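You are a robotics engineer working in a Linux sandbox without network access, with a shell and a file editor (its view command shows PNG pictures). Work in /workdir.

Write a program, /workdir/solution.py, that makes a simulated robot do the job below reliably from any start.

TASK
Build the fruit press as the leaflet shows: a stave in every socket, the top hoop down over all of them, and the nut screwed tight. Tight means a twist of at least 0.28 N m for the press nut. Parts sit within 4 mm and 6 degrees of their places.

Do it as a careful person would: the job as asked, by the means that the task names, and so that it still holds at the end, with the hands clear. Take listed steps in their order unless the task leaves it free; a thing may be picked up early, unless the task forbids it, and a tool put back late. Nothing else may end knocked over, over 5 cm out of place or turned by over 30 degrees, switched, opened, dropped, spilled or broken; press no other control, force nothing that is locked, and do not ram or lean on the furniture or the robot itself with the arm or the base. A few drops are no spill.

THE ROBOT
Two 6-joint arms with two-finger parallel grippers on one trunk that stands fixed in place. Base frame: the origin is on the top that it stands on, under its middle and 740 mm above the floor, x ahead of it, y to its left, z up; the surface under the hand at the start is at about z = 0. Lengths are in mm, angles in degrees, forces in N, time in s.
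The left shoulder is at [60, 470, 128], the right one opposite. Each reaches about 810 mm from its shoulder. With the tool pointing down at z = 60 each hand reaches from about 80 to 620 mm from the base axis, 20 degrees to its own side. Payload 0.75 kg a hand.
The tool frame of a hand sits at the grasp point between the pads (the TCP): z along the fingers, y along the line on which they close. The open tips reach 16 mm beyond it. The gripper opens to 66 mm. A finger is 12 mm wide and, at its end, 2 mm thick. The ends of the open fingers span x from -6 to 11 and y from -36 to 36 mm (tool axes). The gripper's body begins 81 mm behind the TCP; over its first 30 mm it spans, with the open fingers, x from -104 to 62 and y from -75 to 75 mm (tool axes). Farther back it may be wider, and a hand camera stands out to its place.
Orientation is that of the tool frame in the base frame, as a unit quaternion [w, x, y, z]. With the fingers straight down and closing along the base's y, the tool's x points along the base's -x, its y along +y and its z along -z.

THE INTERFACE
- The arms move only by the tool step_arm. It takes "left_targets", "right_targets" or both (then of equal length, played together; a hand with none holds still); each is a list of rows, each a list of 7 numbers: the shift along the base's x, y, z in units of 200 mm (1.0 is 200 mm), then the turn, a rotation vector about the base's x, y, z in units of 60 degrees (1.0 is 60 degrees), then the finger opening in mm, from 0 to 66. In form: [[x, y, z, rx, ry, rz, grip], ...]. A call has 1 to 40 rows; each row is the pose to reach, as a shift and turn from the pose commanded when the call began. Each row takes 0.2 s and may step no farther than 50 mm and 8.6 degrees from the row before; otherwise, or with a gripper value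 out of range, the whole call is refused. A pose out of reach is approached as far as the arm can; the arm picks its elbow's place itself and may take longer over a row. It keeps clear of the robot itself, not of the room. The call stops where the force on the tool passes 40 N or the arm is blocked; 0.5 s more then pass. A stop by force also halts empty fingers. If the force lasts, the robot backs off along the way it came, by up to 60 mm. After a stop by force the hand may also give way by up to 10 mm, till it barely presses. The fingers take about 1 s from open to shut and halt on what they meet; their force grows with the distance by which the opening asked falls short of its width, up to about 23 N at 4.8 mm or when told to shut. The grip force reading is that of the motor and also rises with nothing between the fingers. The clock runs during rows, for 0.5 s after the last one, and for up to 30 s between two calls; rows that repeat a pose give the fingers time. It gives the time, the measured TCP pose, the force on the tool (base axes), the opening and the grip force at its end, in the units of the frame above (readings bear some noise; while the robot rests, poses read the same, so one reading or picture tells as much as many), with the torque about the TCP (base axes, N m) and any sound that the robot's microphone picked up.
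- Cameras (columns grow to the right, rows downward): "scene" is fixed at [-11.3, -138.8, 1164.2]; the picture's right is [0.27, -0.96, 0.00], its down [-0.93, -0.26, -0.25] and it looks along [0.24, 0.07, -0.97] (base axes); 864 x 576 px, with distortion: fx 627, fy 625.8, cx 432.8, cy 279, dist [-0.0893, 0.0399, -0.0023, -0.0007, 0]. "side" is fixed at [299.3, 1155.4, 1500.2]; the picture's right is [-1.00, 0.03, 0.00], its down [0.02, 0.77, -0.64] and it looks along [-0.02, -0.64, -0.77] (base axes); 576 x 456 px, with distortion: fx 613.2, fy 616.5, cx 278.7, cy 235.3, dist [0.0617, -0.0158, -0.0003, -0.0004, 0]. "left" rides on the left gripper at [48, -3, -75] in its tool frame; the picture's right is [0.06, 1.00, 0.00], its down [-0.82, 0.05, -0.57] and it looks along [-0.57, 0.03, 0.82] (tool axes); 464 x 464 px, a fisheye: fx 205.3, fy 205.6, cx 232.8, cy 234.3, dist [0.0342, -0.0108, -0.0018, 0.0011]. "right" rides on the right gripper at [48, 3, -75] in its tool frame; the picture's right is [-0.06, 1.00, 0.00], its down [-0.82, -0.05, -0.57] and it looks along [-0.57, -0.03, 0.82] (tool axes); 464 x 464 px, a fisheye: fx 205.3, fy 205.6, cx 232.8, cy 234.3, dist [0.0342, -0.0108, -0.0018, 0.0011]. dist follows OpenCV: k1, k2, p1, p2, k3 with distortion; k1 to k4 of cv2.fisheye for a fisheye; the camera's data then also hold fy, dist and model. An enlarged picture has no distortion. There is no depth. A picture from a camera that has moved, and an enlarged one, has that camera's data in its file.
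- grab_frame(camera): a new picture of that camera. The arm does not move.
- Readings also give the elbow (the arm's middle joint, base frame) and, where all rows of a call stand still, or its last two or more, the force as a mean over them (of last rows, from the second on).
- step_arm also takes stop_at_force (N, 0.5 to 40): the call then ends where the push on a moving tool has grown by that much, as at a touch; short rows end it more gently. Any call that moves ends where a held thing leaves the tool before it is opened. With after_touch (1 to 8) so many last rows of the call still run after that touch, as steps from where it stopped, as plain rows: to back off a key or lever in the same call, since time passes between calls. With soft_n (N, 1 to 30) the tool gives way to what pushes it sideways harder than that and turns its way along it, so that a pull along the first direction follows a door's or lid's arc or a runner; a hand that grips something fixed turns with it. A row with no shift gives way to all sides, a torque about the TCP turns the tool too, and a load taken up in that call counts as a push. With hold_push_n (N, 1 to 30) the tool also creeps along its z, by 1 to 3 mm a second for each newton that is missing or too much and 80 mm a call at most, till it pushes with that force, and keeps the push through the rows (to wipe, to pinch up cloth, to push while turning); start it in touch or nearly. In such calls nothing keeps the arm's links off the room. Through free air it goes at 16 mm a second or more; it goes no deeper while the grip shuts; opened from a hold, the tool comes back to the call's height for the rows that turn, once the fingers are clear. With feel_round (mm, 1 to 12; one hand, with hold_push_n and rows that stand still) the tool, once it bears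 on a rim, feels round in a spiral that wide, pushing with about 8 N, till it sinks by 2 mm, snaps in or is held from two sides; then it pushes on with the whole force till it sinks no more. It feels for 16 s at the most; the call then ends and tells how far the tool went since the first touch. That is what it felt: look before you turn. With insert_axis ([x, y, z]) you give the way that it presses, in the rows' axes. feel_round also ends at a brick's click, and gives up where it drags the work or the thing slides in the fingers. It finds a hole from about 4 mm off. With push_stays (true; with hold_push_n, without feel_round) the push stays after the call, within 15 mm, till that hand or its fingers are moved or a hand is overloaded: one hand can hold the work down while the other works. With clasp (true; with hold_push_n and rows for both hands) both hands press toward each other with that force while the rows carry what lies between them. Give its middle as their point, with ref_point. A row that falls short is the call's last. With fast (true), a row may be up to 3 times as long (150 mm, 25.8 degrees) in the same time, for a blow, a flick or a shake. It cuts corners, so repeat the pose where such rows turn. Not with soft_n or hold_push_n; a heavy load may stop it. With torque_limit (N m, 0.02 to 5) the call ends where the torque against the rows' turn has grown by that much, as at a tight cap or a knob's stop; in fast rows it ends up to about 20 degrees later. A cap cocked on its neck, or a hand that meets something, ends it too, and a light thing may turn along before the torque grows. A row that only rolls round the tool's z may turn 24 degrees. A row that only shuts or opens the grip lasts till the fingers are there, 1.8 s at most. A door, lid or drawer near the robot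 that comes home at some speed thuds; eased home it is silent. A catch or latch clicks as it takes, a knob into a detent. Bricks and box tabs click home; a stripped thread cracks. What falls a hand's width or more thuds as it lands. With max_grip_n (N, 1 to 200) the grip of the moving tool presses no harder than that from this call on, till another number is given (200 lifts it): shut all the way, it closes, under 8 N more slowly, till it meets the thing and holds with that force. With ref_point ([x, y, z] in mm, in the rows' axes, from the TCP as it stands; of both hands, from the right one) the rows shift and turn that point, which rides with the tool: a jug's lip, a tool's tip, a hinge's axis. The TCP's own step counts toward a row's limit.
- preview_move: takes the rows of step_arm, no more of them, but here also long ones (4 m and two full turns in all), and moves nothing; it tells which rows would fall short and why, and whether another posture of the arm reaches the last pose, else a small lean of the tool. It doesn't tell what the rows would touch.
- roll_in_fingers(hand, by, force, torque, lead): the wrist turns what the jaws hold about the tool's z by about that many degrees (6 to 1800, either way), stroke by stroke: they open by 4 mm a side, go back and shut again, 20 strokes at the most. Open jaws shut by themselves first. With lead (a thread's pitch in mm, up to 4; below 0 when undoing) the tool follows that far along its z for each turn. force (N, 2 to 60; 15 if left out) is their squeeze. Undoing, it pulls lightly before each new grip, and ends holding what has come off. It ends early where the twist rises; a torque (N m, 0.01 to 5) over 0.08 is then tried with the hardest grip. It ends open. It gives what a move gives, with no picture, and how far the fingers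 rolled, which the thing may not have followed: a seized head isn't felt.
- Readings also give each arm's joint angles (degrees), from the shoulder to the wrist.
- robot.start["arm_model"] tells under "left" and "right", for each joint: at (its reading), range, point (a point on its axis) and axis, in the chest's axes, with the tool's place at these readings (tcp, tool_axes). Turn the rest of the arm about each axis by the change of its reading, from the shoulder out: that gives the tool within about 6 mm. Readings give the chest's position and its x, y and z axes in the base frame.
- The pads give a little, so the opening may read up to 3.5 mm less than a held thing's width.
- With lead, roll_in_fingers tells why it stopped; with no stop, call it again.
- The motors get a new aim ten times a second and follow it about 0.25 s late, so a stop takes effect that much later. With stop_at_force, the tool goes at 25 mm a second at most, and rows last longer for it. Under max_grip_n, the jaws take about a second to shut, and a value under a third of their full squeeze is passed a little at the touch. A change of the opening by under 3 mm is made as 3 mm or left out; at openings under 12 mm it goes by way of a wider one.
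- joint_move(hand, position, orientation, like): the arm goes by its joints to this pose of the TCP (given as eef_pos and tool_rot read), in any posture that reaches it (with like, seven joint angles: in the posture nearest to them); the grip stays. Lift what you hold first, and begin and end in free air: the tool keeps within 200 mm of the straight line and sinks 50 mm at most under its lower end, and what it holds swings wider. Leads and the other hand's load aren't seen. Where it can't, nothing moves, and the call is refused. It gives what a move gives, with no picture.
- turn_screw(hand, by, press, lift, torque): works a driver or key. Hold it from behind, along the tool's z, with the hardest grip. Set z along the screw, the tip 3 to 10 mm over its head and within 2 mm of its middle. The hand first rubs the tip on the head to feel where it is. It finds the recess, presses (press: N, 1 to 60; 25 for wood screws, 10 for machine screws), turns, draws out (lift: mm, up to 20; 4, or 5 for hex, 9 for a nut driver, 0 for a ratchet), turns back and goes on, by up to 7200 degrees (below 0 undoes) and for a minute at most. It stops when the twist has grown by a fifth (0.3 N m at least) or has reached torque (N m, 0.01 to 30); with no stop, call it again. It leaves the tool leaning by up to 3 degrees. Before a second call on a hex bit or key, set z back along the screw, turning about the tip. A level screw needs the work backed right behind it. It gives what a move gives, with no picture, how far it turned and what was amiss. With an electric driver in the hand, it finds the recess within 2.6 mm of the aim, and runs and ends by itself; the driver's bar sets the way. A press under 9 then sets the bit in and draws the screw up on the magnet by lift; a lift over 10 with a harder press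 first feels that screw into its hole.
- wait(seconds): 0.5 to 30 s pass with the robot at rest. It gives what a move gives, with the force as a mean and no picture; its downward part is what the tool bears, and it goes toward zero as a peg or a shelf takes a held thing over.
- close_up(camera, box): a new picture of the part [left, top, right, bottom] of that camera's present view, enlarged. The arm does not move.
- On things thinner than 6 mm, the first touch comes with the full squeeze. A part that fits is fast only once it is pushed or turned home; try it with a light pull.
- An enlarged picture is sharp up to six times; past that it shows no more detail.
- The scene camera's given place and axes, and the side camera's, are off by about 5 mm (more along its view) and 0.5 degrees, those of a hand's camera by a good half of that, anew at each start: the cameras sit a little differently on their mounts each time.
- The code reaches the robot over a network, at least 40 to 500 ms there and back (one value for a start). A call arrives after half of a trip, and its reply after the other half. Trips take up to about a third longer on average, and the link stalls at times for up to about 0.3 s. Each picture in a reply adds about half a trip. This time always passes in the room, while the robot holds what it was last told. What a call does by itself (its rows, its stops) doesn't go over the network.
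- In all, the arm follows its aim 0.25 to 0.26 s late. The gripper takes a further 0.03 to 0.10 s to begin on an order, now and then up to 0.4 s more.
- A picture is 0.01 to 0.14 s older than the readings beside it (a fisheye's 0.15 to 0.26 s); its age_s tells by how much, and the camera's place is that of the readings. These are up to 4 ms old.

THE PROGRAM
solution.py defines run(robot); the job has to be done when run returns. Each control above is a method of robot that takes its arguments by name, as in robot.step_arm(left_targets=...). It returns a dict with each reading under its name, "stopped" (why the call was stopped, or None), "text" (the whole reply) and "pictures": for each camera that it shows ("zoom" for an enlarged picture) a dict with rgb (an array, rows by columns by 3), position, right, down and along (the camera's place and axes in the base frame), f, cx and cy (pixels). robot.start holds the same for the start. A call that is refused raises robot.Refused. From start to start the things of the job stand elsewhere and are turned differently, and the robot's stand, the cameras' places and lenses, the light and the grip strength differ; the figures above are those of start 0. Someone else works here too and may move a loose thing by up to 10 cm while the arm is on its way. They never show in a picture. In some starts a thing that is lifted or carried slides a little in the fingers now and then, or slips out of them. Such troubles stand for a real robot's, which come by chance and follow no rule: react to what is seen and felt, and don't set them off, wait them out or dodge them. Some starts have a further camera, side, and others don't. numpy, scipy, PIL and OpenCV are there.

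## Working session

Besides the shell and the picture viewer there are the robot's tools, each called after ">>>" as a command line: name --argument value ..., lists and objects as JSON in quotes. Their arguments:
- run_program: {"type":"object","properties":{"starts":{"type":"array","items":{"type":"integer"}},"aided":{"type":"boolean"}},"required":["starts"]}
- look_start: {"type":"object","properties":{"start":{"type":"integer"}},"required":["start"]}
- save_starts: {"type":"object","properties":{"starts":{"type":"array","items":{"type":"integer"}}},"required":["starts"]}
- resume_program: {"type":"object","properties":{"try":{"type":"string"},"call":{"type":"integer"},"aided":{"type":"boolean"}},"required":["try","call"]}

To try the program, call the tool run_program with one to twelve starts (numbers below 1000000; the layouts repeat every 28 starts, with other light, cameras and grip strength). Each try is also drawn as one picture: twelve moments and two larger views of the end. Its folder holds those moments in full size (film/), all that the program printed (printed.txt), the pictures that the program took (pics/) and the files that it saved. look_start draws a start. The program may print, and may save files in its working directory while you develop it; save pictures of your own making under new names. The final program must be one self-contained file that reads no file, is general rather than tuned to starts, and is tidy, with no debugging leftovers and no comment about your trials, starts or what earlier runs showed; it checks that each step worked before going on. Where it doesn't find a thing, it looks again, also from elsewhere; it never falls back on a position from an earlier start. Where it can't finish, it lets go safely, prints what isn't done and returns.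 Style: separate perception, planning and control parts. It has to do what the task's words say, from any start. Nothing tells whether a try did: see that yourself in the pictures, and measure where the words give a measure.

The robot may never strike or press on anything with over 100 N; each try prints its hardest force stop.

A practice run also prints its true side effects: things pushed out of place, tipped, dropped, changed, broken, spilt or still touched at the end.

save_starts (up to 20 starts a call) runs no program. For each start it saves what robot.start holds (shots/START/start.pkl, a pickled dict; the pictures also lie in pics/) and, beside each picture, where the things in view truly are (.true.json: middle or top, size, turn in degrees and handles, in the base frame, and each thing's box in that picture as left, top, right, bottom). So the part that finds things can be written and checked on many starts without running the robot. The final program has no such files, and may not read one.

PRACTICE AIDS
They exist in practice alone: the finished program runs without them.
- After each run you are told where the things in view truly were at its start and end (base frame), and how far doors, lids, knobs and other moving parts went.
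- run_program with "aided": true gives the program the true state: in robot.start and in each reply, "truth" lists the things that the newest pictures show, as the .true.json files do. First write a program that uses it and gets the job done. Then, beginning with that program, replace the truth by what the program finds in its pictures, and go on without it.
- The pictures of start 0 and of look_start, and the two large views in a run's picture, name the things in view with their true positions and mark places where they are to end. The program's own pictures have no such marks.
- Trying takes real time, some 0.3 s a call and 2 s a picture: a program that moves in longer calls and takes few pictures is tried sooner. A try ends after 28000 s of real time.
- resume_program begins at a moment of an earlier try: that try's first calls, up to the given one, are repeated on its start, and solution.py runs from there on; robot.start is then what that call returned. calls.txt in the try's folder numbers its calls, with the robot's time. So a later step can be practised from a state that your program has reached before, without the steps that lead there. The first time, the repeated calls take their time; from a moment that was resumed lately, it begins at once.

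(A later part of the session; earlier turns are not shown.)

```bash
cd /workdir && cat src/60_control.py src/65_rig.py
```

```text
# =============================================================================
# Control: one arm
# =============================================================================

class Arm:
    """One arm: its readings, its commanded posture and the play between the two.

    Friction lets each joint rest anywhere in a band round its command.  The
    band's middle and half width are tracked, and every move commands a joint
    beyond its goal by just that much.
    """

    STILL = np.array([0.02, 0.03, 0.03, 0.04, 0.04, 0.1])
    SCATTER = np.array([0.08, 0.15, 0.22, 0.1, 0.1, 0.15])

    def __init__(self, robot, hand):
        self.robot, self.hand = robot, hand
        start = robot.start
        self.linkage = Linkage(np.add(start["arm_model"][hand]["point"][1], start["chest position"]))
        self.read(start)
        self.fisheye = View(start["pictures"][hand])
        self.given_mount = inverse(self.reading) @ self.fisheye.camera
        self.calibration = Calibration(self.linkage, self.given_mount)
        self.command, self.opening, self.in_step = self.linkage.joints(self.reading), 66.0, False
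        self.play = np.zeros((6, 2))
        self.doubt = np.tile(np.diag([0.2, 0.12]) ** 2, (6, 1, 1))
        self.stopped = None
        self.load = self.grasp = self.in_hand = None

    def read(self, reply):
        w, x, y, z = reply[self.hand + "_tool_rot"]
        self.reading = pose(reply[self.hand + "_eef_pos"], Rotation.from_quat([x, y, z, w]).as_matrix())
        q = np.array(reply[self.hand + "_joint angles"], float)[[0, 1, 3, 4, 5, 6]]
        q *= [-1, 1, 1, -1, 1, -1] if self.hand == "left" else 1
        weights = np.r_[[1 / 0.06] * 3, [1 / 0.08] * 3]
        misfit = step_between(self.linkage.tool(q), self.reading, self.reading[:3, 3])
        rows = np.r_[self.linkage.jacobian(q) * weights[:, None], np.eye(6) / 0.04]
        self.q = q + np.linalg.lstsq(rows, np.r_[misfit * weights, np.zeros(6)], rcond=None)[0]
        self.width = reply[self.hand + "_grip_width"]
        self.twist = abs(np.dot(reply[self.hand + "_ft_torque"], self.reading[:3, 2]))
        self.reply = reply

    @property
    def tool(self):
        return self.calibration.tool(self.q)

    @property
    def load_pose(self):
        return self.tool @ self.in_hand

    @property
    def burden(self):
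        """What it holds, as a list of (shape, pose) pairs."""
        return [(self.load.kind.shape, self.load_pose)] if self.load else []

    def tool_for(self, T, z):
        """The tool pose that has the load over the pose T at the height z."""
        return shifted(T, UP * (z - T[2, 3])) @ inverse(self.in_hand)

    def look(self, points=None):
        """A picture of the hand's camera, enlarged on the points if there are any."""
        if points is None:
            picture = self.robot.grab_frame(camera=self.hand)["pictures"][self.hand]
        else:
            self.fisheye.camera = self.tool @ self.calibration.mount()
            picture = self.robot.close_up(camera=self.hand, box=self.fisheye.box_round(points))["pictures"]["zoom"]
        view = View(picture)
        misfit = step_between(self.linkage.tool(self.q), view.camera @ inverse(self.given_mount), self.linkage.tool(self.q)[:3, 3])
        self.q = self.q + np.linalg.solve(self.linkage.jacobian(self.q), misfit)
        view.camera = self.tool @ self.calibration.mount()
        view.screens = [(finger_shape(self.width), self.tool)]
        return view

    def band(self, q):
        """Middle and half width of the range in which reading minus command comes to rest."""
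        load = loads(q)
        middle = np.array([0, 0, 0.25, 0, 0.1, 0]) + np.array([0, 2.07, 0, 0.6, 0.36, 0]) * load
        half = np.array([0.14, 0.46 + 1.13 * abs(load[1]), 0.4, 0.12, 0.23, 0.24])
        return middle + self.play[:, 0], np.maximum(half + self.play[:, 1], 0.3 * half)

    def send(self, commands, **options):
        """Plays joint commands as rows, with more put in where they are too far apart."""
        rows = [q for a, b in zip([self.command, *commands], commands) for q in self.linkage.rows_between(a, b)]
        self.stopped = None
        while rows and not self.stopped:
            origin = self.linkage.tool(self.command)
            steps = [step_between(origin, self.linkage.tool(q), origin[:3, 3]) for q in rows[:40]]
            targets = [[*map(float, step[3:] / 200), *map(float, step[:3] / 60), float(self.opening)] for step in steps]
            try:
                reply = self.robot.step_arm(**{self.hand + "_targets": targets}, **options)
            except self.robot.Refused as refusal:
                raise Setback(f"a move was refused: {refusal}") from refusal
            self.read(reply)
            self.command, rows = rows[len(steps) - 1], rows[40:]
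            self.stopped = reply["stopped"] or ("out of reach" if "out of reach" in reply["text"] else None)
        if self.stopped:
            self.command, self.in_step = self.q - self.band(self.q)[0], False
        return not self.stopped

    def follow(self, path, free=True, rest=1):
        """Moves through postures.  In free air the outcome corrects the friction bands, and a stop is a setback."""
        commands, command, last, way = [], self.command, self.q, np.zeros(6)
        for q in path:
            moves = np.abs(q - last) > self.STILL
            way, last = np.where(moves, np.sign(q - last), way), np.where(moves, q, last)
            middle, half = self.band(last)
            if not commands and len(path) > 1:
                commands.append(np.where(moves, self.q - middle + 0.7 * way * half, command))
            command = np.where(way != 0, last - middle + way * half, command)
            commands.append(command.clip(JOINT_LOW + [2, 2, 12, 2, 2, 2], JOINT_HIGH - 2))
        before = self.q
        if not self.send(commands + commands[-1:] * rest) and free:
            raise Setback(f"the {self.hand} arm was stopped: {self.stopped}")
        if free:
            self.learn(way, min(np.abs(self.q - before).max(), 40))

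    def learn(self, way, travel):
        self.doubt += np.diag([0.02 + 0.002 * travel, 0.005 + 0.001 * travel]) ** 2
        middle, half = self.band(self.q)
        for j in np.flatnonzero(way):
            sight = np.array([1.0, -way[j]])
            gain = self.doubt[j] @ sight / (sight @ self.doubt[j] @ sight + (0.8 * self.SCATTER[j]) ** 2)
            self.play[j] += gain * (self.q[j] - self.command[j] - middle[j] + way[j] * half[j])
            self.doubt[j] -= np.outer(gain, sight @ self.doubt[j])

    def fall_in_step(self):
        """Makes the commanded posture known again, by a joint move on the spot."""
        T = self.linkage.tool(self.command)
        x, y, z, w = Rotation.from_matrix(T[:3, :3]).as_quat()
        with contextlib.suppress(self.robot.Refused):
            self.read(self.robot.joint_move(hand=self.hand, position=[float(v) for v in T[:3, 3]],
                                            orientation=[float(v) for v in (w, x, y, z)],
                                            like=self.reply[self.hand + "_joint angles"]))
            self.in_step = True

    def slide(self, T, pace=6.0, **options):
        """Moves the tool along a straight line, pace mm a row."""
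        start = self.tool
        step = step_between(start, T, start[:3, 3])
        count = int(max(norm(step[3:]) / pace, norm(step[:3]) / 4)) + 1
        path = [self.calibration.joints(blend(start, T, (i + 1) / count)) for i in range(count)]
        if any(q is None for q in path):
            raise Setback("a pose is out of reach")
        self.follow(path, **options)

    def trim(self, T, point, side, height=2.0, angle=1.0, along=UP):
        """Brings a point of the tool within side, height (taken along a direction) and angle of its place.

        Every joint that is moved lands a little off, so only those move that are worth it.
        """
        weights = np.eye(6) / angle
        weights[3:, 3:] = np.eye(3) / side + np.outer(along, along) * (1 / height - 1 / side)
        for _ in range(5):
            pivot = carry(self.tool, point)
            miss = weights @ step_between(self.tool, T, pivot)
            if norm(miss) < 1:
                return
            slopes = weights @ self.linkage.jacobian(self.q, carry(self.linkage.tool(self.q), point))
            choices = []
            for used in list(itertools.product((0, 1), repeat=6))[1:]:
                part = slopes * used
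                change = np.linalg.solve(part.T @ part + 0.01 * np.eye(6), part.T @ miss)
                left = np.sum((miss - part @ change) ** 2)
                choices.append((left + 0.35 * np.sum((part * self.SCATTER) ** 2), tuple(change)))
            self.follow([self.q + min(choices)[1]])

    def grip(self, opening):
        """Sets the fingers' opening with the arm at ease, pushing on nothing."""
        self.doubt[1:3, 0, 0] += 0.15 ** 2
        self.opening = opening
        self.send([self.q - self.band(self.q)[0]] * 2)

    def roll(self, angle, **options):
        """Rolls the tool on by an angle, gently; False if it was stopped."""
        shares = np.linspace(0, 1, int(abs(angle) / 6) + 2)[1:]
        return self.send([self.command + np.eye(6)[5] * angle * share for share in [*shares, 1]], **options)
# =============================================================================
# Control: getting about and looking
# =============================================================================

PARKED = np.array([0.0, -55.0, 120.0, 0.0, 110.0, 0.0])
TABLE = (-60, 760), (-720, 720)
LOOKOUTS = [np.array([x, y * side, 90.0]) for x, y in ((170, 110), (420, 120), (220, 320), (420, 380), (260, 570))
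            for side in (1, -1)]


class Rig:
    """Both arms with their cameras.  One arm works at a time, while the other is folded away."""

    def __init__(self, robot):
        self.robot = robot
        self.arms = [Arm(robot, "left"), Arm(robot, "right")]
        self.world = World(self.arms)

    def other(self, arm):
        return self.arms[arm is self.arms[0]]

    def nearest(self, point):
        return min(self.arms, key=lambda arm: norm(point - arm.linkage.shoulder))

    def go(self, arm, q):
        """Goes to a posture by a free way."""
        points, point, other = hand_skin(arm.width), PAD, self.other(arm)
        if arm.load:
            points, point = np.r_[points, carry(arm.in_hand, part_skin(arm.load.kind))], arm.in_hand[:3, 3]
        arm.follow(route(arm, q, points, point, self.world.obstacles() + arm_solids(other.linkage, other.q)), rest=2)
        if not arm.in_step:
            arm.fall_in_step()

    def park(self, arm):
        if np.abs(arm.q - PARKED).max() > 5:
            self.go(arm, PARKED)

    def travel(self, arm, q):
        self.park(self.other(arm))
        self.go(arm, q)

    def hover(self, arm, T, point):
        """Travels to a tool pose, leaning back about a point of the tool if the reach asks for it."""
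        self.travel(arm, leaning(arm, T, carry(T, point))[0])

    def see_fingers(self, arm):
        """Measures where the camera sits against the fingertips."""
        arm.grip(44)
        view = arm.look(carry(arm.tool, [(3, -30, 16), (3, 30, 16), (15, -40, -15), (15, 40, -15)]))
        view.screens = []
        fit = measure(view, finger_shape(arm.width), arm.tool, (0.4, 0.4, 0.4, 3, 3, 3), pivot=carry(arm.tool, (0, 0, 16)))
        if fit.support > SEEN:
            arm.calibration.seat = inverse(fit.pose) @ view.camera
        arm.grip(66)

    def see_press(self, arm):
        """Takes the arm's bearings from the press, if it is seen."""
        press, view = self.world.press, arm.look()
        pivot, fit = carry(press.pose, (0, 0, 60)), Fit(press.pose)
        if arm.calibration.is_made:
            fit = measure(view, PRESS.shape, press.pose, (1, 1, 1, 4, 4, 3), self.world.standing(press) + arm.burden, pivot)
        if fit.support < SURE:
            fit = max(fit, seek_press(view, press.pose, self.world.standing(press) + arm.burden), key=lambda fit: fit.support)
        if fit.support > SEEN:
            arm.calibration.add_sighting(arm.q, press.pose @ inverse(fit.pose) @ view.camera, fit.information, pivot)
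        return fit.support > SEEN

    def calibrate(self, arm):
        """Looks at the press from four postures, unless that has been done."""
        if arm.calibration.is_made:
            return
        self.see_fingers(arm)
        for tilt, roll, side in ((15, 0, 0), (20, 80, 12), (35, -10, 0), (15, -80, -12), (25, 40, -8), (5, -40, 8), (0, 0, 0)):
            self.travel(arm, overlook(arm, carry(self.world.press.pose, (0, 0, 50)), tilt, roll, side))
            if self.see_press(arm) and arm.calibration.is_made:
                return
        raise Setback(f"the {arm.hand} hand's camera does not see the press")

    def see(self, arm, shape, starts, spread, others=(), pivot=None):
        """The pose of a shape near one of the starts, or None.  In doubt it looks again, three times as widely."""
        best = Fit(None)
        for spread in (np.array(spread), 3 * np.array(spread)):
            view = arm.look(carry(starts[0], shape.frame(2 * spread[3])))
            for start in starts:
                best = max(best, measure(view, shape, start, spread, others, pivot), key=lambda fit: fit.support)
                if best.support > SURE:
                    return best.pose
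        return best.pose if best.support > SEEN else None

    def see_load(self, arm):
        """Measures how the part sits in the fingers."""
        kind = arm.load.kind
        T = self.see(arm, kind.shape, [arm.load_pose], kind.spread(3, 2, 1.5, 1.5), pivot=carry(arm.tool, PAD))
        if T is None:
            raise Setback(f"the {kind.name} is not seen in the hand")
        arm.in_hand = inverse(arm.tool) @ T

    def locate(self, arm, thing, lean, side, height=3.0):
        """Measures a thing's pose anew.  One that is not seen is lost, unless it is on the spindle."""
        shape, others = self.world.outline(thing)
        T = self.see(arm, shape, [thing.pose], thing.kind.spread(lean, max(1.5, side / 2), side, height), others + arm.burden)
        if T is None:
            if not (thing.seat and thing.seat.on_spindle):
                self.world.lose(thing)
            raise Setback(f"the {thing.kind.name} is not seen where it should be")
        self.world.place(thing, T)

    def scene(self):
        """The scene camera's view with both arms folded away, and a way to enlarge a part of it."""
        def enlarge(points):
            return View(self.robot.close_up(camera="scene", box=view.box_round(points))["pictures"]["zoom"])

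        for arm in self.arms:
            self.park(arm)
        view = View(self.robot.grab_frame(camera="scene")["pictures"]["scene"])
        return view, enlarge

    def lookouts(self, near):
        """Views of the table with the area that each covers: the scene camera's, then the hands', the nearest first."""
        yield *self.scene(), TABLE
        for point in sorted(LOOKOUTS, key=lambda point: norm(point - near)):
            arm = self.nearest(point)
            if self.world.press.pose is not None:
                self.calibrate(arm)
            self.travel(arm, overlook(arm, point))
            arm.grip(66)
            yield arm.look(), arm.look, [(max(low, value - 270), min(high, value + 270)) for value, (low, high) in zip(point, TABLE)]

    def spot(self, thing, view, enlarge, area):
        """Looks for a thing in one view: at the free seats if it may have slipped into one, and on the table."""
        world = self.world
        for seat in world.vacant(thing.kind) if thing.handled else ():
            if norm((seat.pose - thing.last_pose)[:2, 3]) < 120:
                T = confirm(view, enlarge, thing.kind, seat.pose, 1.5, world.standing())
                if T is not None and seat.holds(shifted(T, UP * (seat.pose - T)[2, 3])):
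                    thing.pose, thing.seat = seat.pose, seat
                    return
        for kind, rest in FALLEN.get(thing.kind, []) + [(thing.kind, np.eye(4))]:
            for start in candidates(view, kind, area, functools.partial(world.has_room, kind)):
                T = confirm(view, enlarge, kind, start, others=world.standing())
                if T is not None and world.has_room(kind, flat(T)):
                    return world.place(thing, flat(T) @ rest)

    def find(self, things):
        """Looks for things from one lookout after another till all are found."""
        places = [thing.last_pose[:3, 3] for thing in things if thing.last_pose is not None]
        for lookout in self.lookouts(places[0] if places else np.zeros(3)) if things else ():
            for thing in things:
                if thing.pose is None:
                    self.spot(thing, *lookout)
            if all(thing.pose is not None for thing in things):
                return

    def review(self):
        """Checks that the loose parts still stand where they did, and looks for those that don't."""
        world = self.world
        view, enlarge = self.scene()
        parts = [thing for thing in world.known() if thing.kind in GRASPS and not thing.seat]
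        gone = [part for part in parts if confirm(view, enlarge, part.kind, part.pose, others=world.standing(part)) is None]
        for part in gone:
            world.lose(part)
        self.find(gone)
```

```bash
cd /workdir && cat src/70_job.py; cat dev/hooks.py
```

```text
# =============================================================================
# Control: taking and leaving parts
# =============================================================================

class Handler(Rig):
    """Carries out moves, and checks each part of them."""

    def approach(self, arm, thing, G, opening):
        """Brings the tool down to the pose G in a thing's frame."""
        planned = thing.pose @ G
        self.hover(arm, shifted(planned, UP * 50), PAD)
        arm.grip(opening)
        if thing.seat and thing.seat.base.kind is EMPTY_RACK:
            self.locate(arm, thing.seat.base, 0.5, 8)
        self.locate(arm, thing, 1.5 if thing.handled else 0.5, 2.5 if thing.seat else 8)
        if differs(planned, thing.pose @ G, 10, 16):
            raise Setback(f"the {thing.kind.name} has moved")
        arm.slide(shifted(thing.pose @ G, UP * 22), 14, rest=0)
        arm.slide(shifted(thing.pose @ G, UP * 2), 7)
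        self.locate(arm, thing, 0.5, 1.5, 1.5)
        if differs(arm.tool, thing.pose @ G, 8, 10):
            raise Setback(f"the fingers did not get down to the {thing.kind.name}")
        arm.trim(thing.pose @ G, PAD, 1.4, 1.5, 2)

    def shove(self, shove):
        arm = shove.arm
        self.approach(arm, shove.thing, shove.G, 0)
        self.world.lose(shove.thing)
        arm.slide(shifted(arm.tool, shove.shift), 4, free=False)
        arm.slide(shifted(arm.tool, UP * 15 - unit(shove.shift) * 8), free=False)
        arm.slide(shifted(arm.tool, UP * 35))

    @staticmethod
    def is_holding(arm):
        return -4.5 < arm.width - arm.grasp.width < 3.5

    def take(self, move):
        arm, thing, grasp = move.arm, move.thing, move.grasp
        turn_over = inverse(thing.pose) @ move.take.pose
        self.approach(arm, thing, turn_over @ grasp.tool, grasp.gape)
        arm.grasp, arm.in_hand = grasp, inverse(arm.tool) @ thing.pose @ turn_over
        arm.in_hand[1, 3] -= carry(arm.in_hand, carry(grasp.tool, PAD))[1]
        arm.grip(0)
        thing.handled = True
        if not self.is_holding(arm):
            arm.grip(grasp.gape)
            raise Setback(f"the {thing.kind.name} was missed")
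        self.world.lose(thing)
        arm.load = thing
        arm.slide(shifted(arm.tool, UP * 32), 6)
        self.see_load(arm)

    def stance_as_held(self, arm, seat, T):
        """The stance for leaving the load at the pose T of a seat, as it now sits in the fingers."""
        stance = leaving(arm, seat, inverse(arm.in_hand), arm.grasp.release, self.world.obstacles(), [T])
        if stance.cost == np.inf:
            raise Setback(f"the {seat.kind.name} has slid in the fingers")
        return stance

    @staticmethod
    def peck(arm, seat, T):
        """Lines the load up just over its entry and lowers it by the shoulder alone, which keeps it in line."""
        entry, point = T[2, 3] + seat.depth, arm.in_hand[:3, 3]
        q = arm.calibration.joints(arm.tool_for(T, entry))
        if q is None:
            raise Setback("a pose is out of reach")
        way = arm.linkage.jacobian(q, carry(arm.linkage.tool(q), point))[3:, 1]
        down = np.eye(6)[1] / -way[2]
        ready = arm.calibration.tool(q - 6.5 * down)
        arm.slide(ready, free=False)
        arm.trim(ready, point, 0.4 if seat.on_spindle else 0.7, 3, 1.2, unit(way))
        depth = arm.load_pose[2, 3] - max(entry - 11, T[2, 3])
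        arm.follow([arm.q + down * depth * share for share in (0.25, 0.5, 0.75, 1)], free=False)
        return seat.depth < 8 or arm.load_pose[2, 3] < entry - 5

    def insert(self, arm, seat, stance):
        """Gets the load past the seat's entry, trying round the place where that is seen.  Gives the stance as it is then."""
        turn_over = inverse(seat.pose) @ stance.pose
        entry = seat.pose[2, 3] + seat.depth
        for ring in np.array([1, -1, 1.6]) * (1.3 if seat.on_spindle else 2.0):
            if seat.on_spindle:
                above = vantage(self.world, arm, arm.tool_for(seat.pose @ turn_over, entry + 26))
            else:
                above = arm.tool_for(seat.pose @ turn_over, entry + (30 if seat.kind is STAVE else 20))
            self.hover(arm, above, arm.in_hand[:3, 3])
            self.see_load(arm)
            if seat.base is not self.world.press:
                self.locate(arm, seat.base, 0.5, 4)
            elif not self.see_press(arm):
                raise Setback("the press is not seen")
            stance = Stance(stance.cost, seat.pose @ turn_over, stance.drop)
            arm.slide(arm.tool_for(stance.pose, entry + (24 if seat.kind is STAVE else 16)), 15)
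            for offset in [np.zeros(3), *circle(ring, 0, 3)]:
                if differs(arm.grasp.tool, inverse(arm.in_hand), 4, 4):
                    stance = self.stance_as_held(arm, seat, stance.pose)
                if self.peck(arm, seat, shifted(stance.pose, offset)):
                    return stance
                arm.slide(shifted(arm.tool, UP * 10), free=False)
                self.see_load(arm)
        raise Setback(f"the {seat.kind.name} does not go in")

    def release(self, arm, T, seat=None):
        """Opens the fingers, takes the part to be at the pose T and lifts the hand off it."""
        thing, arm.load = arm.load, None
        thing.pose, thing.seat = T, seat
        arm.grip(arm.grasp.release)
        arm.slide(shifted(arm.tool, UP * 24), 6)

    def leave(self, arm, seat, stance):
        """Leaves the load at a seat and sees how it sits."""
        thing = arm.load
        if seat.base:
            stance = self.insert(arm, seat, stance)
        else:
            self.hover(arm, arm.tool_for(stance.pose, 25), arm.in_hand[:3, 3])
        height = stance.pose[2, 3] + (stance.drop or (-1.5 if seat.base else -3))
        arm.slide(arm.tool_for(stance.pose, height), 8, free=False)
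        if not self.is_holding(arm):
            raise Setback(f"the {thing.kind.name} has slipped out of the fingers")
        if seat.base and arm.load_pose[2, 3] > height + 12:
            raise Setback(f"the {thing.kind.name} sticks on its way down")
        self.release(arm, stance.pose, seat if seat.base else None)
        self.locate(arm, thing, 1.5, 1.5 if seat.base else 4, 5)

    def put_down(self, arm):
        """Frees the hand of its load: at a spare seat if it can, else on the table, else where it is."""
        thing, world = arm.load, self.world
        arm.grip(0)
        thing.last_pose, place = arm.load_pose, arm.load_pose[:3, 3]
        seats = [seat for seat in world.vacant(STAVE) if thing.kind is STAVE and seat.base is not world.press]
        seats = sorted(seats, key=lambda seat: norm(seat.pose[:3, 3] - place))[:4]
        seats += table_seats(world, thing, lambda spot: -abs(norm((spot - arm.linkage.shoulder)[:2]) - 380) - norm(spot - place) / 3)
        for seat in seats:
            if not arm.load or not self.is_holding(arm):
                break
            stance = leaving(arm, seat, inverse(arm.in_hand), arm.grasp.release, world.obstacles())
            if stance.cost < np.inf:
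                with contextlib.suppress(Setback):
                    self.leave(arm, seat, stance)
        if arm.load:
            thing.last_pose, arm.load = arm.load_pose, None
            arm.grip(arm.grasp.release)

    def free_hands(self):
        for arm in self.arms:
            if arm.load:
                self.put_down(arm)


# =============================================================================
# Control: the job
# =============================================================================

TIGHT = 0.7


class Builder(Handler):
    """Works through the leaflet's steps."""

    def __init__(self, robot):
        super().__init__(robot)
        self.doubts, self.is_tight = [], False

    def inspect(self, seat):
        """Looks from above at a part that is at a seat, to see whether it sits properly."""
        thing, arm = self.world.occupant(seat), self.nearest(seat.pose[:3, 3])
        self.travel(arm, overlook(arm, seat.pose[:3, 3] * (1, 1, 0) + UP * 45, 10))
        arm.grip(66)
        self.see_press(arm)
        self.locate(arm, thing, 1.5, 2, 5)
        thing.fitted = seat.misfit(thing.pose) < 1

    def advance(self, seat):
        """Takes the next step toward filling a seat."""
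        world = self.world
        self.find(world.missing(seat.kind, *((RACK, EMPTY_RACK) if seat.kind is STAVE else ())))
        if world.occupant(seat):
            self.inspect(seat)
            if world.filled(seat):
                return
        move = next_move(world, seat)
        if isinstance(move, Shove):
            return self.shove(move)
        try:
            self.take(move)
            self.leave(move.arm, move.seat, move.leave)
        except Setback:
            world.mishaps[move.arm, move.grasp] += 1
            raise
        move.thing.fitted = move.seat is seat and seat.misfit(move.thing.pose) < 1

    def persist(self, action, is_done, tries):
        """Repeats an action till it has done its work.  After a setback it frees the hands and looks the table over."""
        for _ in range(tries):
            try:
                action()
            except Setback as setback:
                print(f"Setback: {setback}")
                self.free_hands()
                with contextlib.suppress(Setback):
                    self.review()
            if is_done():
                return True
        return False

    def fill(self, seat):
        """Fills a seat.  A part that is in but won't sit quite properly is left so, and noted."""
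        if not self.persist(lambda: self.advance(seat), lambda: self.world.filled(seat), 9):
            thing = self.world.occupant(seat)
            if not thing or not seat.holds(thing.pose):
                raise Setback(f"the {seat.kind.name} could not be fitted")
            thing.fitted = True
            self.doubts.append(f"a {seat.kind.name} does not seem to sit properly")

    def see_nut(self, arm, nut):
        starts = [nut.pose @ upright(0, 0, 0, yaw) for yaw in (0, 25, -25, 50, -50, 75, -75)]
        T = self.see(arm, NUT.shape, starts, (2, 2, 6, 2, 2, 2), [(PRESS.shape, self.world.press.pose)])
        if T is None:
            raise Setback("the press nut is not seen on the spindle")
        nut.pose = flat(T, T[2, 3])

    def stroke(self, arm, nut):
        """Turns the nut by half a turn, with the open fingers against its wings.  True if it resists."""
        across = heading(arm.calibration.tool(spanner(arm, nut.pose, 42))[:3, 1])
        roll = wrap(across - yaw_of(nut.pose) - 35, 180) - 35
        arm.follow([spanner(arm, nut.pose, 42, roll)])
        arm.follow([spanner(arm, nut.pose, height, roll) for height in (34, 26, 19, 13)])
        resists = False
        if not arm.roll(110 - arm.q[5], torque_limit=0.15):
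            for _ in range(16):
                resists = arm.twist > TIGHT
                if resists or not arm.roll(2.0):
                    break
        nut.pose = upright(*nut.pose[:3, 3], heading(arm.tool[:3, 1]) - 32)
        arm.roll(arm.q[5] - arm.command[5] - 12)
        arm.follow([spanner(arm, nut.pose, height, arm.q[5]) for height in (19, 26, 34, 42)])
        return resists

    def tighten(self):
        """Screws the nut down till its twist rises, and sees that it has come down on the washer."""
        nut = self.world.occupant(self.world.steps[-1][0])
        arm = self.nearest(nut.pose[:3, 3])
        self.travel(arm, spanner(arm, nut.pose, 42))
        arm.grip(42)
        self.see_press(arm)
        self.see_nut(arm, nut)
        for _ in range(20):
            resists = self.stroke(arm, nut)
            self.see_nut(arm, nut)
            if resists:
                self.is_tight = nut.pose[2, 3] < NUT_SEAT + 5
                return

    def survey(self):
        self.find(self.world.missing(*STOCK))
        if self.world.press.pose is None:
            raise Setback("the press is not to be seen")
        for arm in self.arms:
            self.calibrate(arm)

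    def build(self):
        if not self.persist(self.survey, lambda: all(arm.calibration.is_made for arm in self.arms), 3):
            raise Setback("the arms could not take their bearings")
        for step in self.world.steps:
            while seats := [seat for seat in step if not self.world.filled(seat)]:
                self.fill(hardest(self.world, seats))
        self.persist(self.tighten, lambda: self.is_tight, 4)

    def withdraw(self):
        """Leaves both hands empty and clear of the work."""
        self.free_hands()
        for arm in self.arms * 2:
            with contextlib.suppress(Setback):
                self.park(arm)

    def undone(self):
        vacant = [f"a {seat.kind.name} is not fitted" for step in self.world.steps for seat in step if not self.world.filled(seat)]
        return vacant + self.doubts + ([] if self.is_tight else ["the press nut is not tight"])


def run(robot):
    builder = Builder(robot)
    try:
        builder.build()
    except Setback as setback:
        print(f"Stopped: {setback}")
    finally:
        builder.withdraw()
    print("\n".join(f"Not done: {item}" for item in builder.undone()) or "The press is built and its nut is tight.")
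import pickle, time, traceback, copy
np.set_printoptions(precision=1,suppress=True,linewidth=200)
LOG=[]; OUT=open('log.txt','w'); STATE=dict(calls=0,clock=0,depth=0,b=None)
def note(*a): print(*a,file=OUT,flush=True)
_NAMES={id(k.shape):n for n,k in list(globals().items()) if isinstance(k,Kind)}
def keep(name,view,**k):
    LOG.append(dict(name=name,image=view.image.astype(np.uint8),camera=view.camera.copy(),focal=view.focal,centre=view.centre,lens=view.lens,distortion=view.distortion,**k)); return view
_measure=measure
def measure(view,shape,start,spread,others=(),pivot=None,**k):
    f=_measure(view,shape,start,spread,others,pivot,**k)
    if view.lens!='radial':
        n=_NAMES.get(id(shape),'other'); px=visible_edges(view,shape,f.pose,others)[1]
        keep(n,view,pose=f.pose,start=start,spread=spread,px=px,support=f.support,pivot=pivot,others=[(_NAMES[id(s)],T) for s,T in others if id(s) in _NAMES],screens=[T for s,T in view.screens],width=STATE.get('width'))
        note('    #%d %s %.2f n%d'%(len(LOG)-1,n,f.support,f.count),step_between(start,f.pose,start[:3,3] if pivot is None else pivot))
    return f
class Spy:
    def __init__(s,r): s.r=r; s.start=r.start; s.Refused=r.Refused
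    def __getattr__(s,n):
        def f(**k):
            STATE['calls']+=1; r=getattr(s.r,n)(**k); STATE['clock']=r.get('clock') or STATE['clock']
            if r.get('stopped') or 'sound' in r.get('text','') or 'out of reach' in r.get('text',''): note('    !',n,r.get('stopped'),'|',r['text'].split('chest axes')[-1][40:400].replace('\n',' '),r.get('sound'))
            return r
        return f
def where(arm):
    b=STATE['b']; T=arm.tool@b.in_hand if b.held else arm.tool
    return '%s %s lean %.1f w%.1f c%d t%.0f'%(arm.hand[0],carry(inverse(b.world.press),T[:3,3]),lean_of(T if b.held else T@pose(ORIGIN,FINGERS_DOWN)),arm.width,STATE['calls'],STATE['clock'])
def spy(cls,name):
    g=getattr(cls,name)
    def f(self,*a,**k):
        c=STATE['calls']
        if name=='look': STATE['width']=self.width; return g(self,*a,**k)
        r=g(self,*a,**k); arm=self if cls is Arm else a[0]
        extra=''
        if name in('trim','slide'): extra=step_between(arm.tool,a[0],carry(arm.tool,a[1] if name=='trim' else PAD))
        note('  %s%s %s +%d'%(name,'' if r is None else '=%s'%r,where(arm),STATE['calls']-c),extra); return r
    setattr(cls,name,f)
for n in('trim','slide','grip','look'): spy(Arm,n)
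for n in('travel','enter'): spy(Builder,n)
_follow=Arm.follow; MOVES=[]
def follow(self,path,*a,**k):
    q,u=self.q.copy(),self.command.copy(); r=_follow(self,path,*a,**k); MOVES.append((self.hand,len(path),k.get('free',True),q,u,path[-1],self.q.copy(),self.command.copy(),self.play.copy(),STATE['clock'])); return r
Arm.follow=follow
_next=next_move
def next_move(world,seat):
    t=time.process_time(); m=_next(world,seat)
    note('MOVE %s %s tilt %d cost %.1f drop %g %s from %s to %s (%.1fs)'%(seat.kind.name,m.arm.hand,round(np.degrees(np.arctan2(-m.grasp[2,0],-m.grasp[2,2]))),m.cost,m.leave.drop,'' if m.seat is seat else 'RELAY',m.thing.pose[:3,3],carry(inverse(world.press),m.seat.pose[:3,3]),time.process_time()-t)); return m
_fill=Builder.fill
def checkpoint(b):
    note('CHECKPOINT call %d'%STATE['calls'])
    A=[{k:v for k,v in a.__dict__.items() if k not in('robot','fisheye','reply','calibration','linkage')} for a in b.arms]
    C=[{k:v for k,v in a.calibration.__dict__.items() if k!='linkage'} for a in b.arms]; seats=[s for st in b.world.steps for s in st]; th=b.world.things
    W=[(_NAMES[id(t.kind.shape)],t.pose,seats.index(t.seat) if t.seat else None,th.index(t.rack) if t.rack else None) for t in th]
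    pickle.dump(dict(A=A,C=C,W=W,press=b.world.press,busy=b.arms.index(b.busy) if b.busy else None,calls=STATE['calls'],start=STATE['start']),open('state_%d.pkl'%STATE['calls'],'wb'))
def restore(robot,path):
    d=pickle.load(open(path,'rb')); now=robot.start; robot.start=d['start']; STATE['start']=d['start']; b=Builder.__new__(Builder); b.robot=robot; b.arms=[Arm(robot,'left'),Arm(robot,'right')]
    for a,A,C in zip(b.arms,d['A'],d['C']): a.__dict__.update(A); a.calibration.__dict__.update(C)
    b.world=World(d['press'],[Thing(globals()[n],T) for n,T,_,_ in d['W']],b.arms); seats=[s for st in b.world.steps for s in st]
    for t,(_,_,s,r) in zip(b.world.things,d['W']): t.seat=None if s is None else seats[s]; t.rack=None if r is None else b.world.things[r]
    b.busy=None if d['busy'] is None else b.arms[d['busy']]; b.held=b.in_hand=None; STATE['calls']=d['calls']; return b
def fill(self,seat):
    if not self.world.occupant(seat): checkpoint(self)
    return _fill(self,seat)
Builder.fill=fill
_init=Builder.__init__
def init(self,robot): STATE['b']=self; STATE['start']={k:v for k,v in robot.start.items()}; _init(self,robot)
Builder.__init__=init
_run=run
def run(robot):
    robot=Spy(robot)
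    try: globals().get('experiment',_run)(robot)
    except Exception: traceback.print_exc(limit=-3,file=OUT); print(traceback.format_exc(limit=-2))
    finally: OUT.flush(); pickle.dump(LOG,open('log.pkl','wb')); pickle.dump(MOVES,open('moves.pkl','wb'))
```

```bash
cd /workdir && cat dev/tsurvey.py dev/t7.py dev/t8.py dev/ed.py dev/build.py dev/dv.py; ls runs; ls shots | wc -l
```

```text
from fitgeo import *; import pickle,json,glob,time
def fake_enlarge(view):
    def enlarge(points):
        l,t,r,b=view.box_round(points); k=view.size[0]/(r-l)
        v=View(dict(right=view.camera[:3,0],down=view.camera[:3,1],along=view.camera[:3,2],position=view.eye,rgb=view.image,f=view.focal[0]*k,cx=(view.centre[0]-l)*k,cy=(view.centre[1]-t)*k))
        k=min(k,2.0); v.focal=np.array([view.focal[0]*k]*2); v.centre=(view.centre-(l,t))*k; w,h=int((r-l)*k),int((b-t)*k); v.size=np.array([w,h])
        px=np.stack(np.meshgrid(np.arange(w),np.arange(h)),-1); v.image=view.sample(view.pixels(carry(v.camera,v.rays(px)*100)))
        return v
    return enlarge
class R:
    def __init__(s,st): s.start=st
for s in map(int,sys.argv[1:]):
    st=pickle.load(open('/workdir/shots/%d/start.pkl'%s,'rb')); rig=Rig(R(st)); v=View(st['pictures']['scene']); t0=time.time()
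    tr=json.load(open(glob.glob('/workdir/shots/%d/pics/*scene*.true.json'%s)[0]))['things']; line='%2d'%s
    for th in list(rig.world.things):
        rig.spot(th,v,fake_enlarge(v),TABLE)
        if th.pose is None: line+=' MISS:'+th.kind.name; continue
        m=[t for t in tr if t['name']==(th.kind.name if th.kind is not EMPTY_RACK else 'oak stave')]
        if m:
            d=min(norm(np.array(t['centre'][:2])-th.pose[:2,3]) for t in m)
            if d>14: line+=' WRONG:%s(%.0f)'%(th.kind.name,d)
        else: line+=' %s %s %.0f'%(th.kind.name,th.pose[:2,3].round(),yaw_of(th.pose))
    print(line,'%.0fs'%(time.time()-t0),flush=True)
from fitgeo import *; import pickle,json,glob
def make(ap=100,z=8,cx=60,cy=470,mr=49,mz=52):
    sh=Shape()
    for side in (-1,1):
        pts=circle(ap/np.cos(np.pi/8),z,8)@about_z(22.5).T+(cx,cy*side,0)
        for a,b in zip(pts,np.roll(pts,-1,0)):
            if (a+b)[0]/2>cx-80: sh.line(a,b,77/12.5*ap/100*1.0)
    return sh
views=[];ims=[];names=[]
for s in (0,1,2,6,14,18,24,25):
    st=pickle.load(open('/workdir/shots/%d/start.pkl'%s,'rb')); v=View(st['pictures']['scene']); views.append(v)
    fit=measure(v,make(),np.eye(4),(.1,.1,.5,10,10,8)); print(s,fit.support,fit.pose[:3,3])
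    im=overlay(v,[(make(),fit.pose)],3)
    for side in (1,-1):
        c=(v.pixels(np.array([60,470*side,0.]))*3).astype(int).clip(220,v.size*3-220); ims.append(im[c[1]-220:c[1]+220,c[0]-220:c[0]+220]); names.append(s)
sheet(ims[:12],names,cols=4,h=400)
from fitgeo import *; import pickle
for s in (17,20,26,12,7,15,21):
    st=pickle.load(open('/workdir/shots/%d/start.pkl'%s,'rb')); v=View(st['pictures']['scene'])
    print(s)
    for T in itertools.islice(sweep(v,LEAFLET,TABLE),5):
        f=measure(v,LEAFLET.shape,T,(.4,.4,3,3,3,3)); g=measure(v,LEAFLET.shape,T,(.4,.4,4,12,12,3))
        print('   ',T[:2,3],round(yaw_of(T)),'%.2f'%f.support,'|',g.pose[:2,3].round(),round(yaw_of(g.pose)),'%.2f n%d col %.2f'%(g.support,g.count,colour_match(v,LEAFLET,g.pose)))
def sub(p,*pairs):
    p='/workdir/'+p; s=open(p).read()
    for a,b in pairs:
        assert s.count(a)==1,(p,a,s.count(a))
        s=s.replace(a,b)
    open(p,'w').write(s)
def cut(p,a,b,new):
    p='/workdir/'+p; s=open(p).read(); i=s.index(a); j=s.index(b,i) if b else len(s); open(p,'w').write(s[:i]+new+s[j:])
import glob,sys
files=sorted(glob.glob('/workdir/src/*.py'))
txt='\n\n'.join(open(f).read() for f in files)
open('/workdir/dev/lib.py','w').write(txt)
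for f in sys.argv[1:]: txt+='\n\n'+open(f).read()
open('/workdir/solution.py','w').write(txt)
compile(txt,'solution.py','exec')
import sys; sys.path.insert(0,'/workdir/dev')
from fitgeo import *; import pickle,glob
def mkview(e):
    c=e['camera']; v=View(dict(right=c[:3,0],down=c[:3,1],along=c[:3,2],position=c[:3,3],rgb=e['image'],f=e['focal'][0],fy=e['focal'][1],cx=e['centre'][0],cy=e['centre'][1],model=e['lens'],dist=e['distortion'])); return v
def getlog(n,start=None): return pickle.load(open(glob.glob('/workdir/runs/%03d_start%s/log.pkl'%(n,'*' if start is None else start))[0],'rb'))
def show(L,idx,cols=4,h=400,scale=1,dots=True):
    ims=[]
    for i in idx:
        e=L[i]; im=cv2.resize(e['image'],None,fx=scale,fy=scale,interpolation=cv2.INTER_CUBIC)
        if dots:
            for p in e.get('px',[]): cv2.circle(im,tuple(int(round(c*16)) for c in (p+.5)*scale-.5),10,(0,255,0),-1,cv2.LINE_AA,4)
        ims.append(im)
    sheet(ims,['%d %s %.2f'%(i,L[i]['name'],L[i].get('support',0)) for i in idx],cols=cols,h=h)
if __name__=='__main__':
    a=sys.argv[1].split(':'); L=getlog(int(a[0]),a[1] if len(a)>1 else None); idx=[int(x) for x in sys.argv[2:]]; show(L,idx,cols=min(4,len(idx)),h=400 if len(idx)>3 else 560,scale=1 if len(idx)>3 else 2)
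003_start0
004_start0
005_start0
006_start0
006_start1
007_start0
008_start0
009_start0
010_start0
011_start0
012_start0
013_start0
28
```

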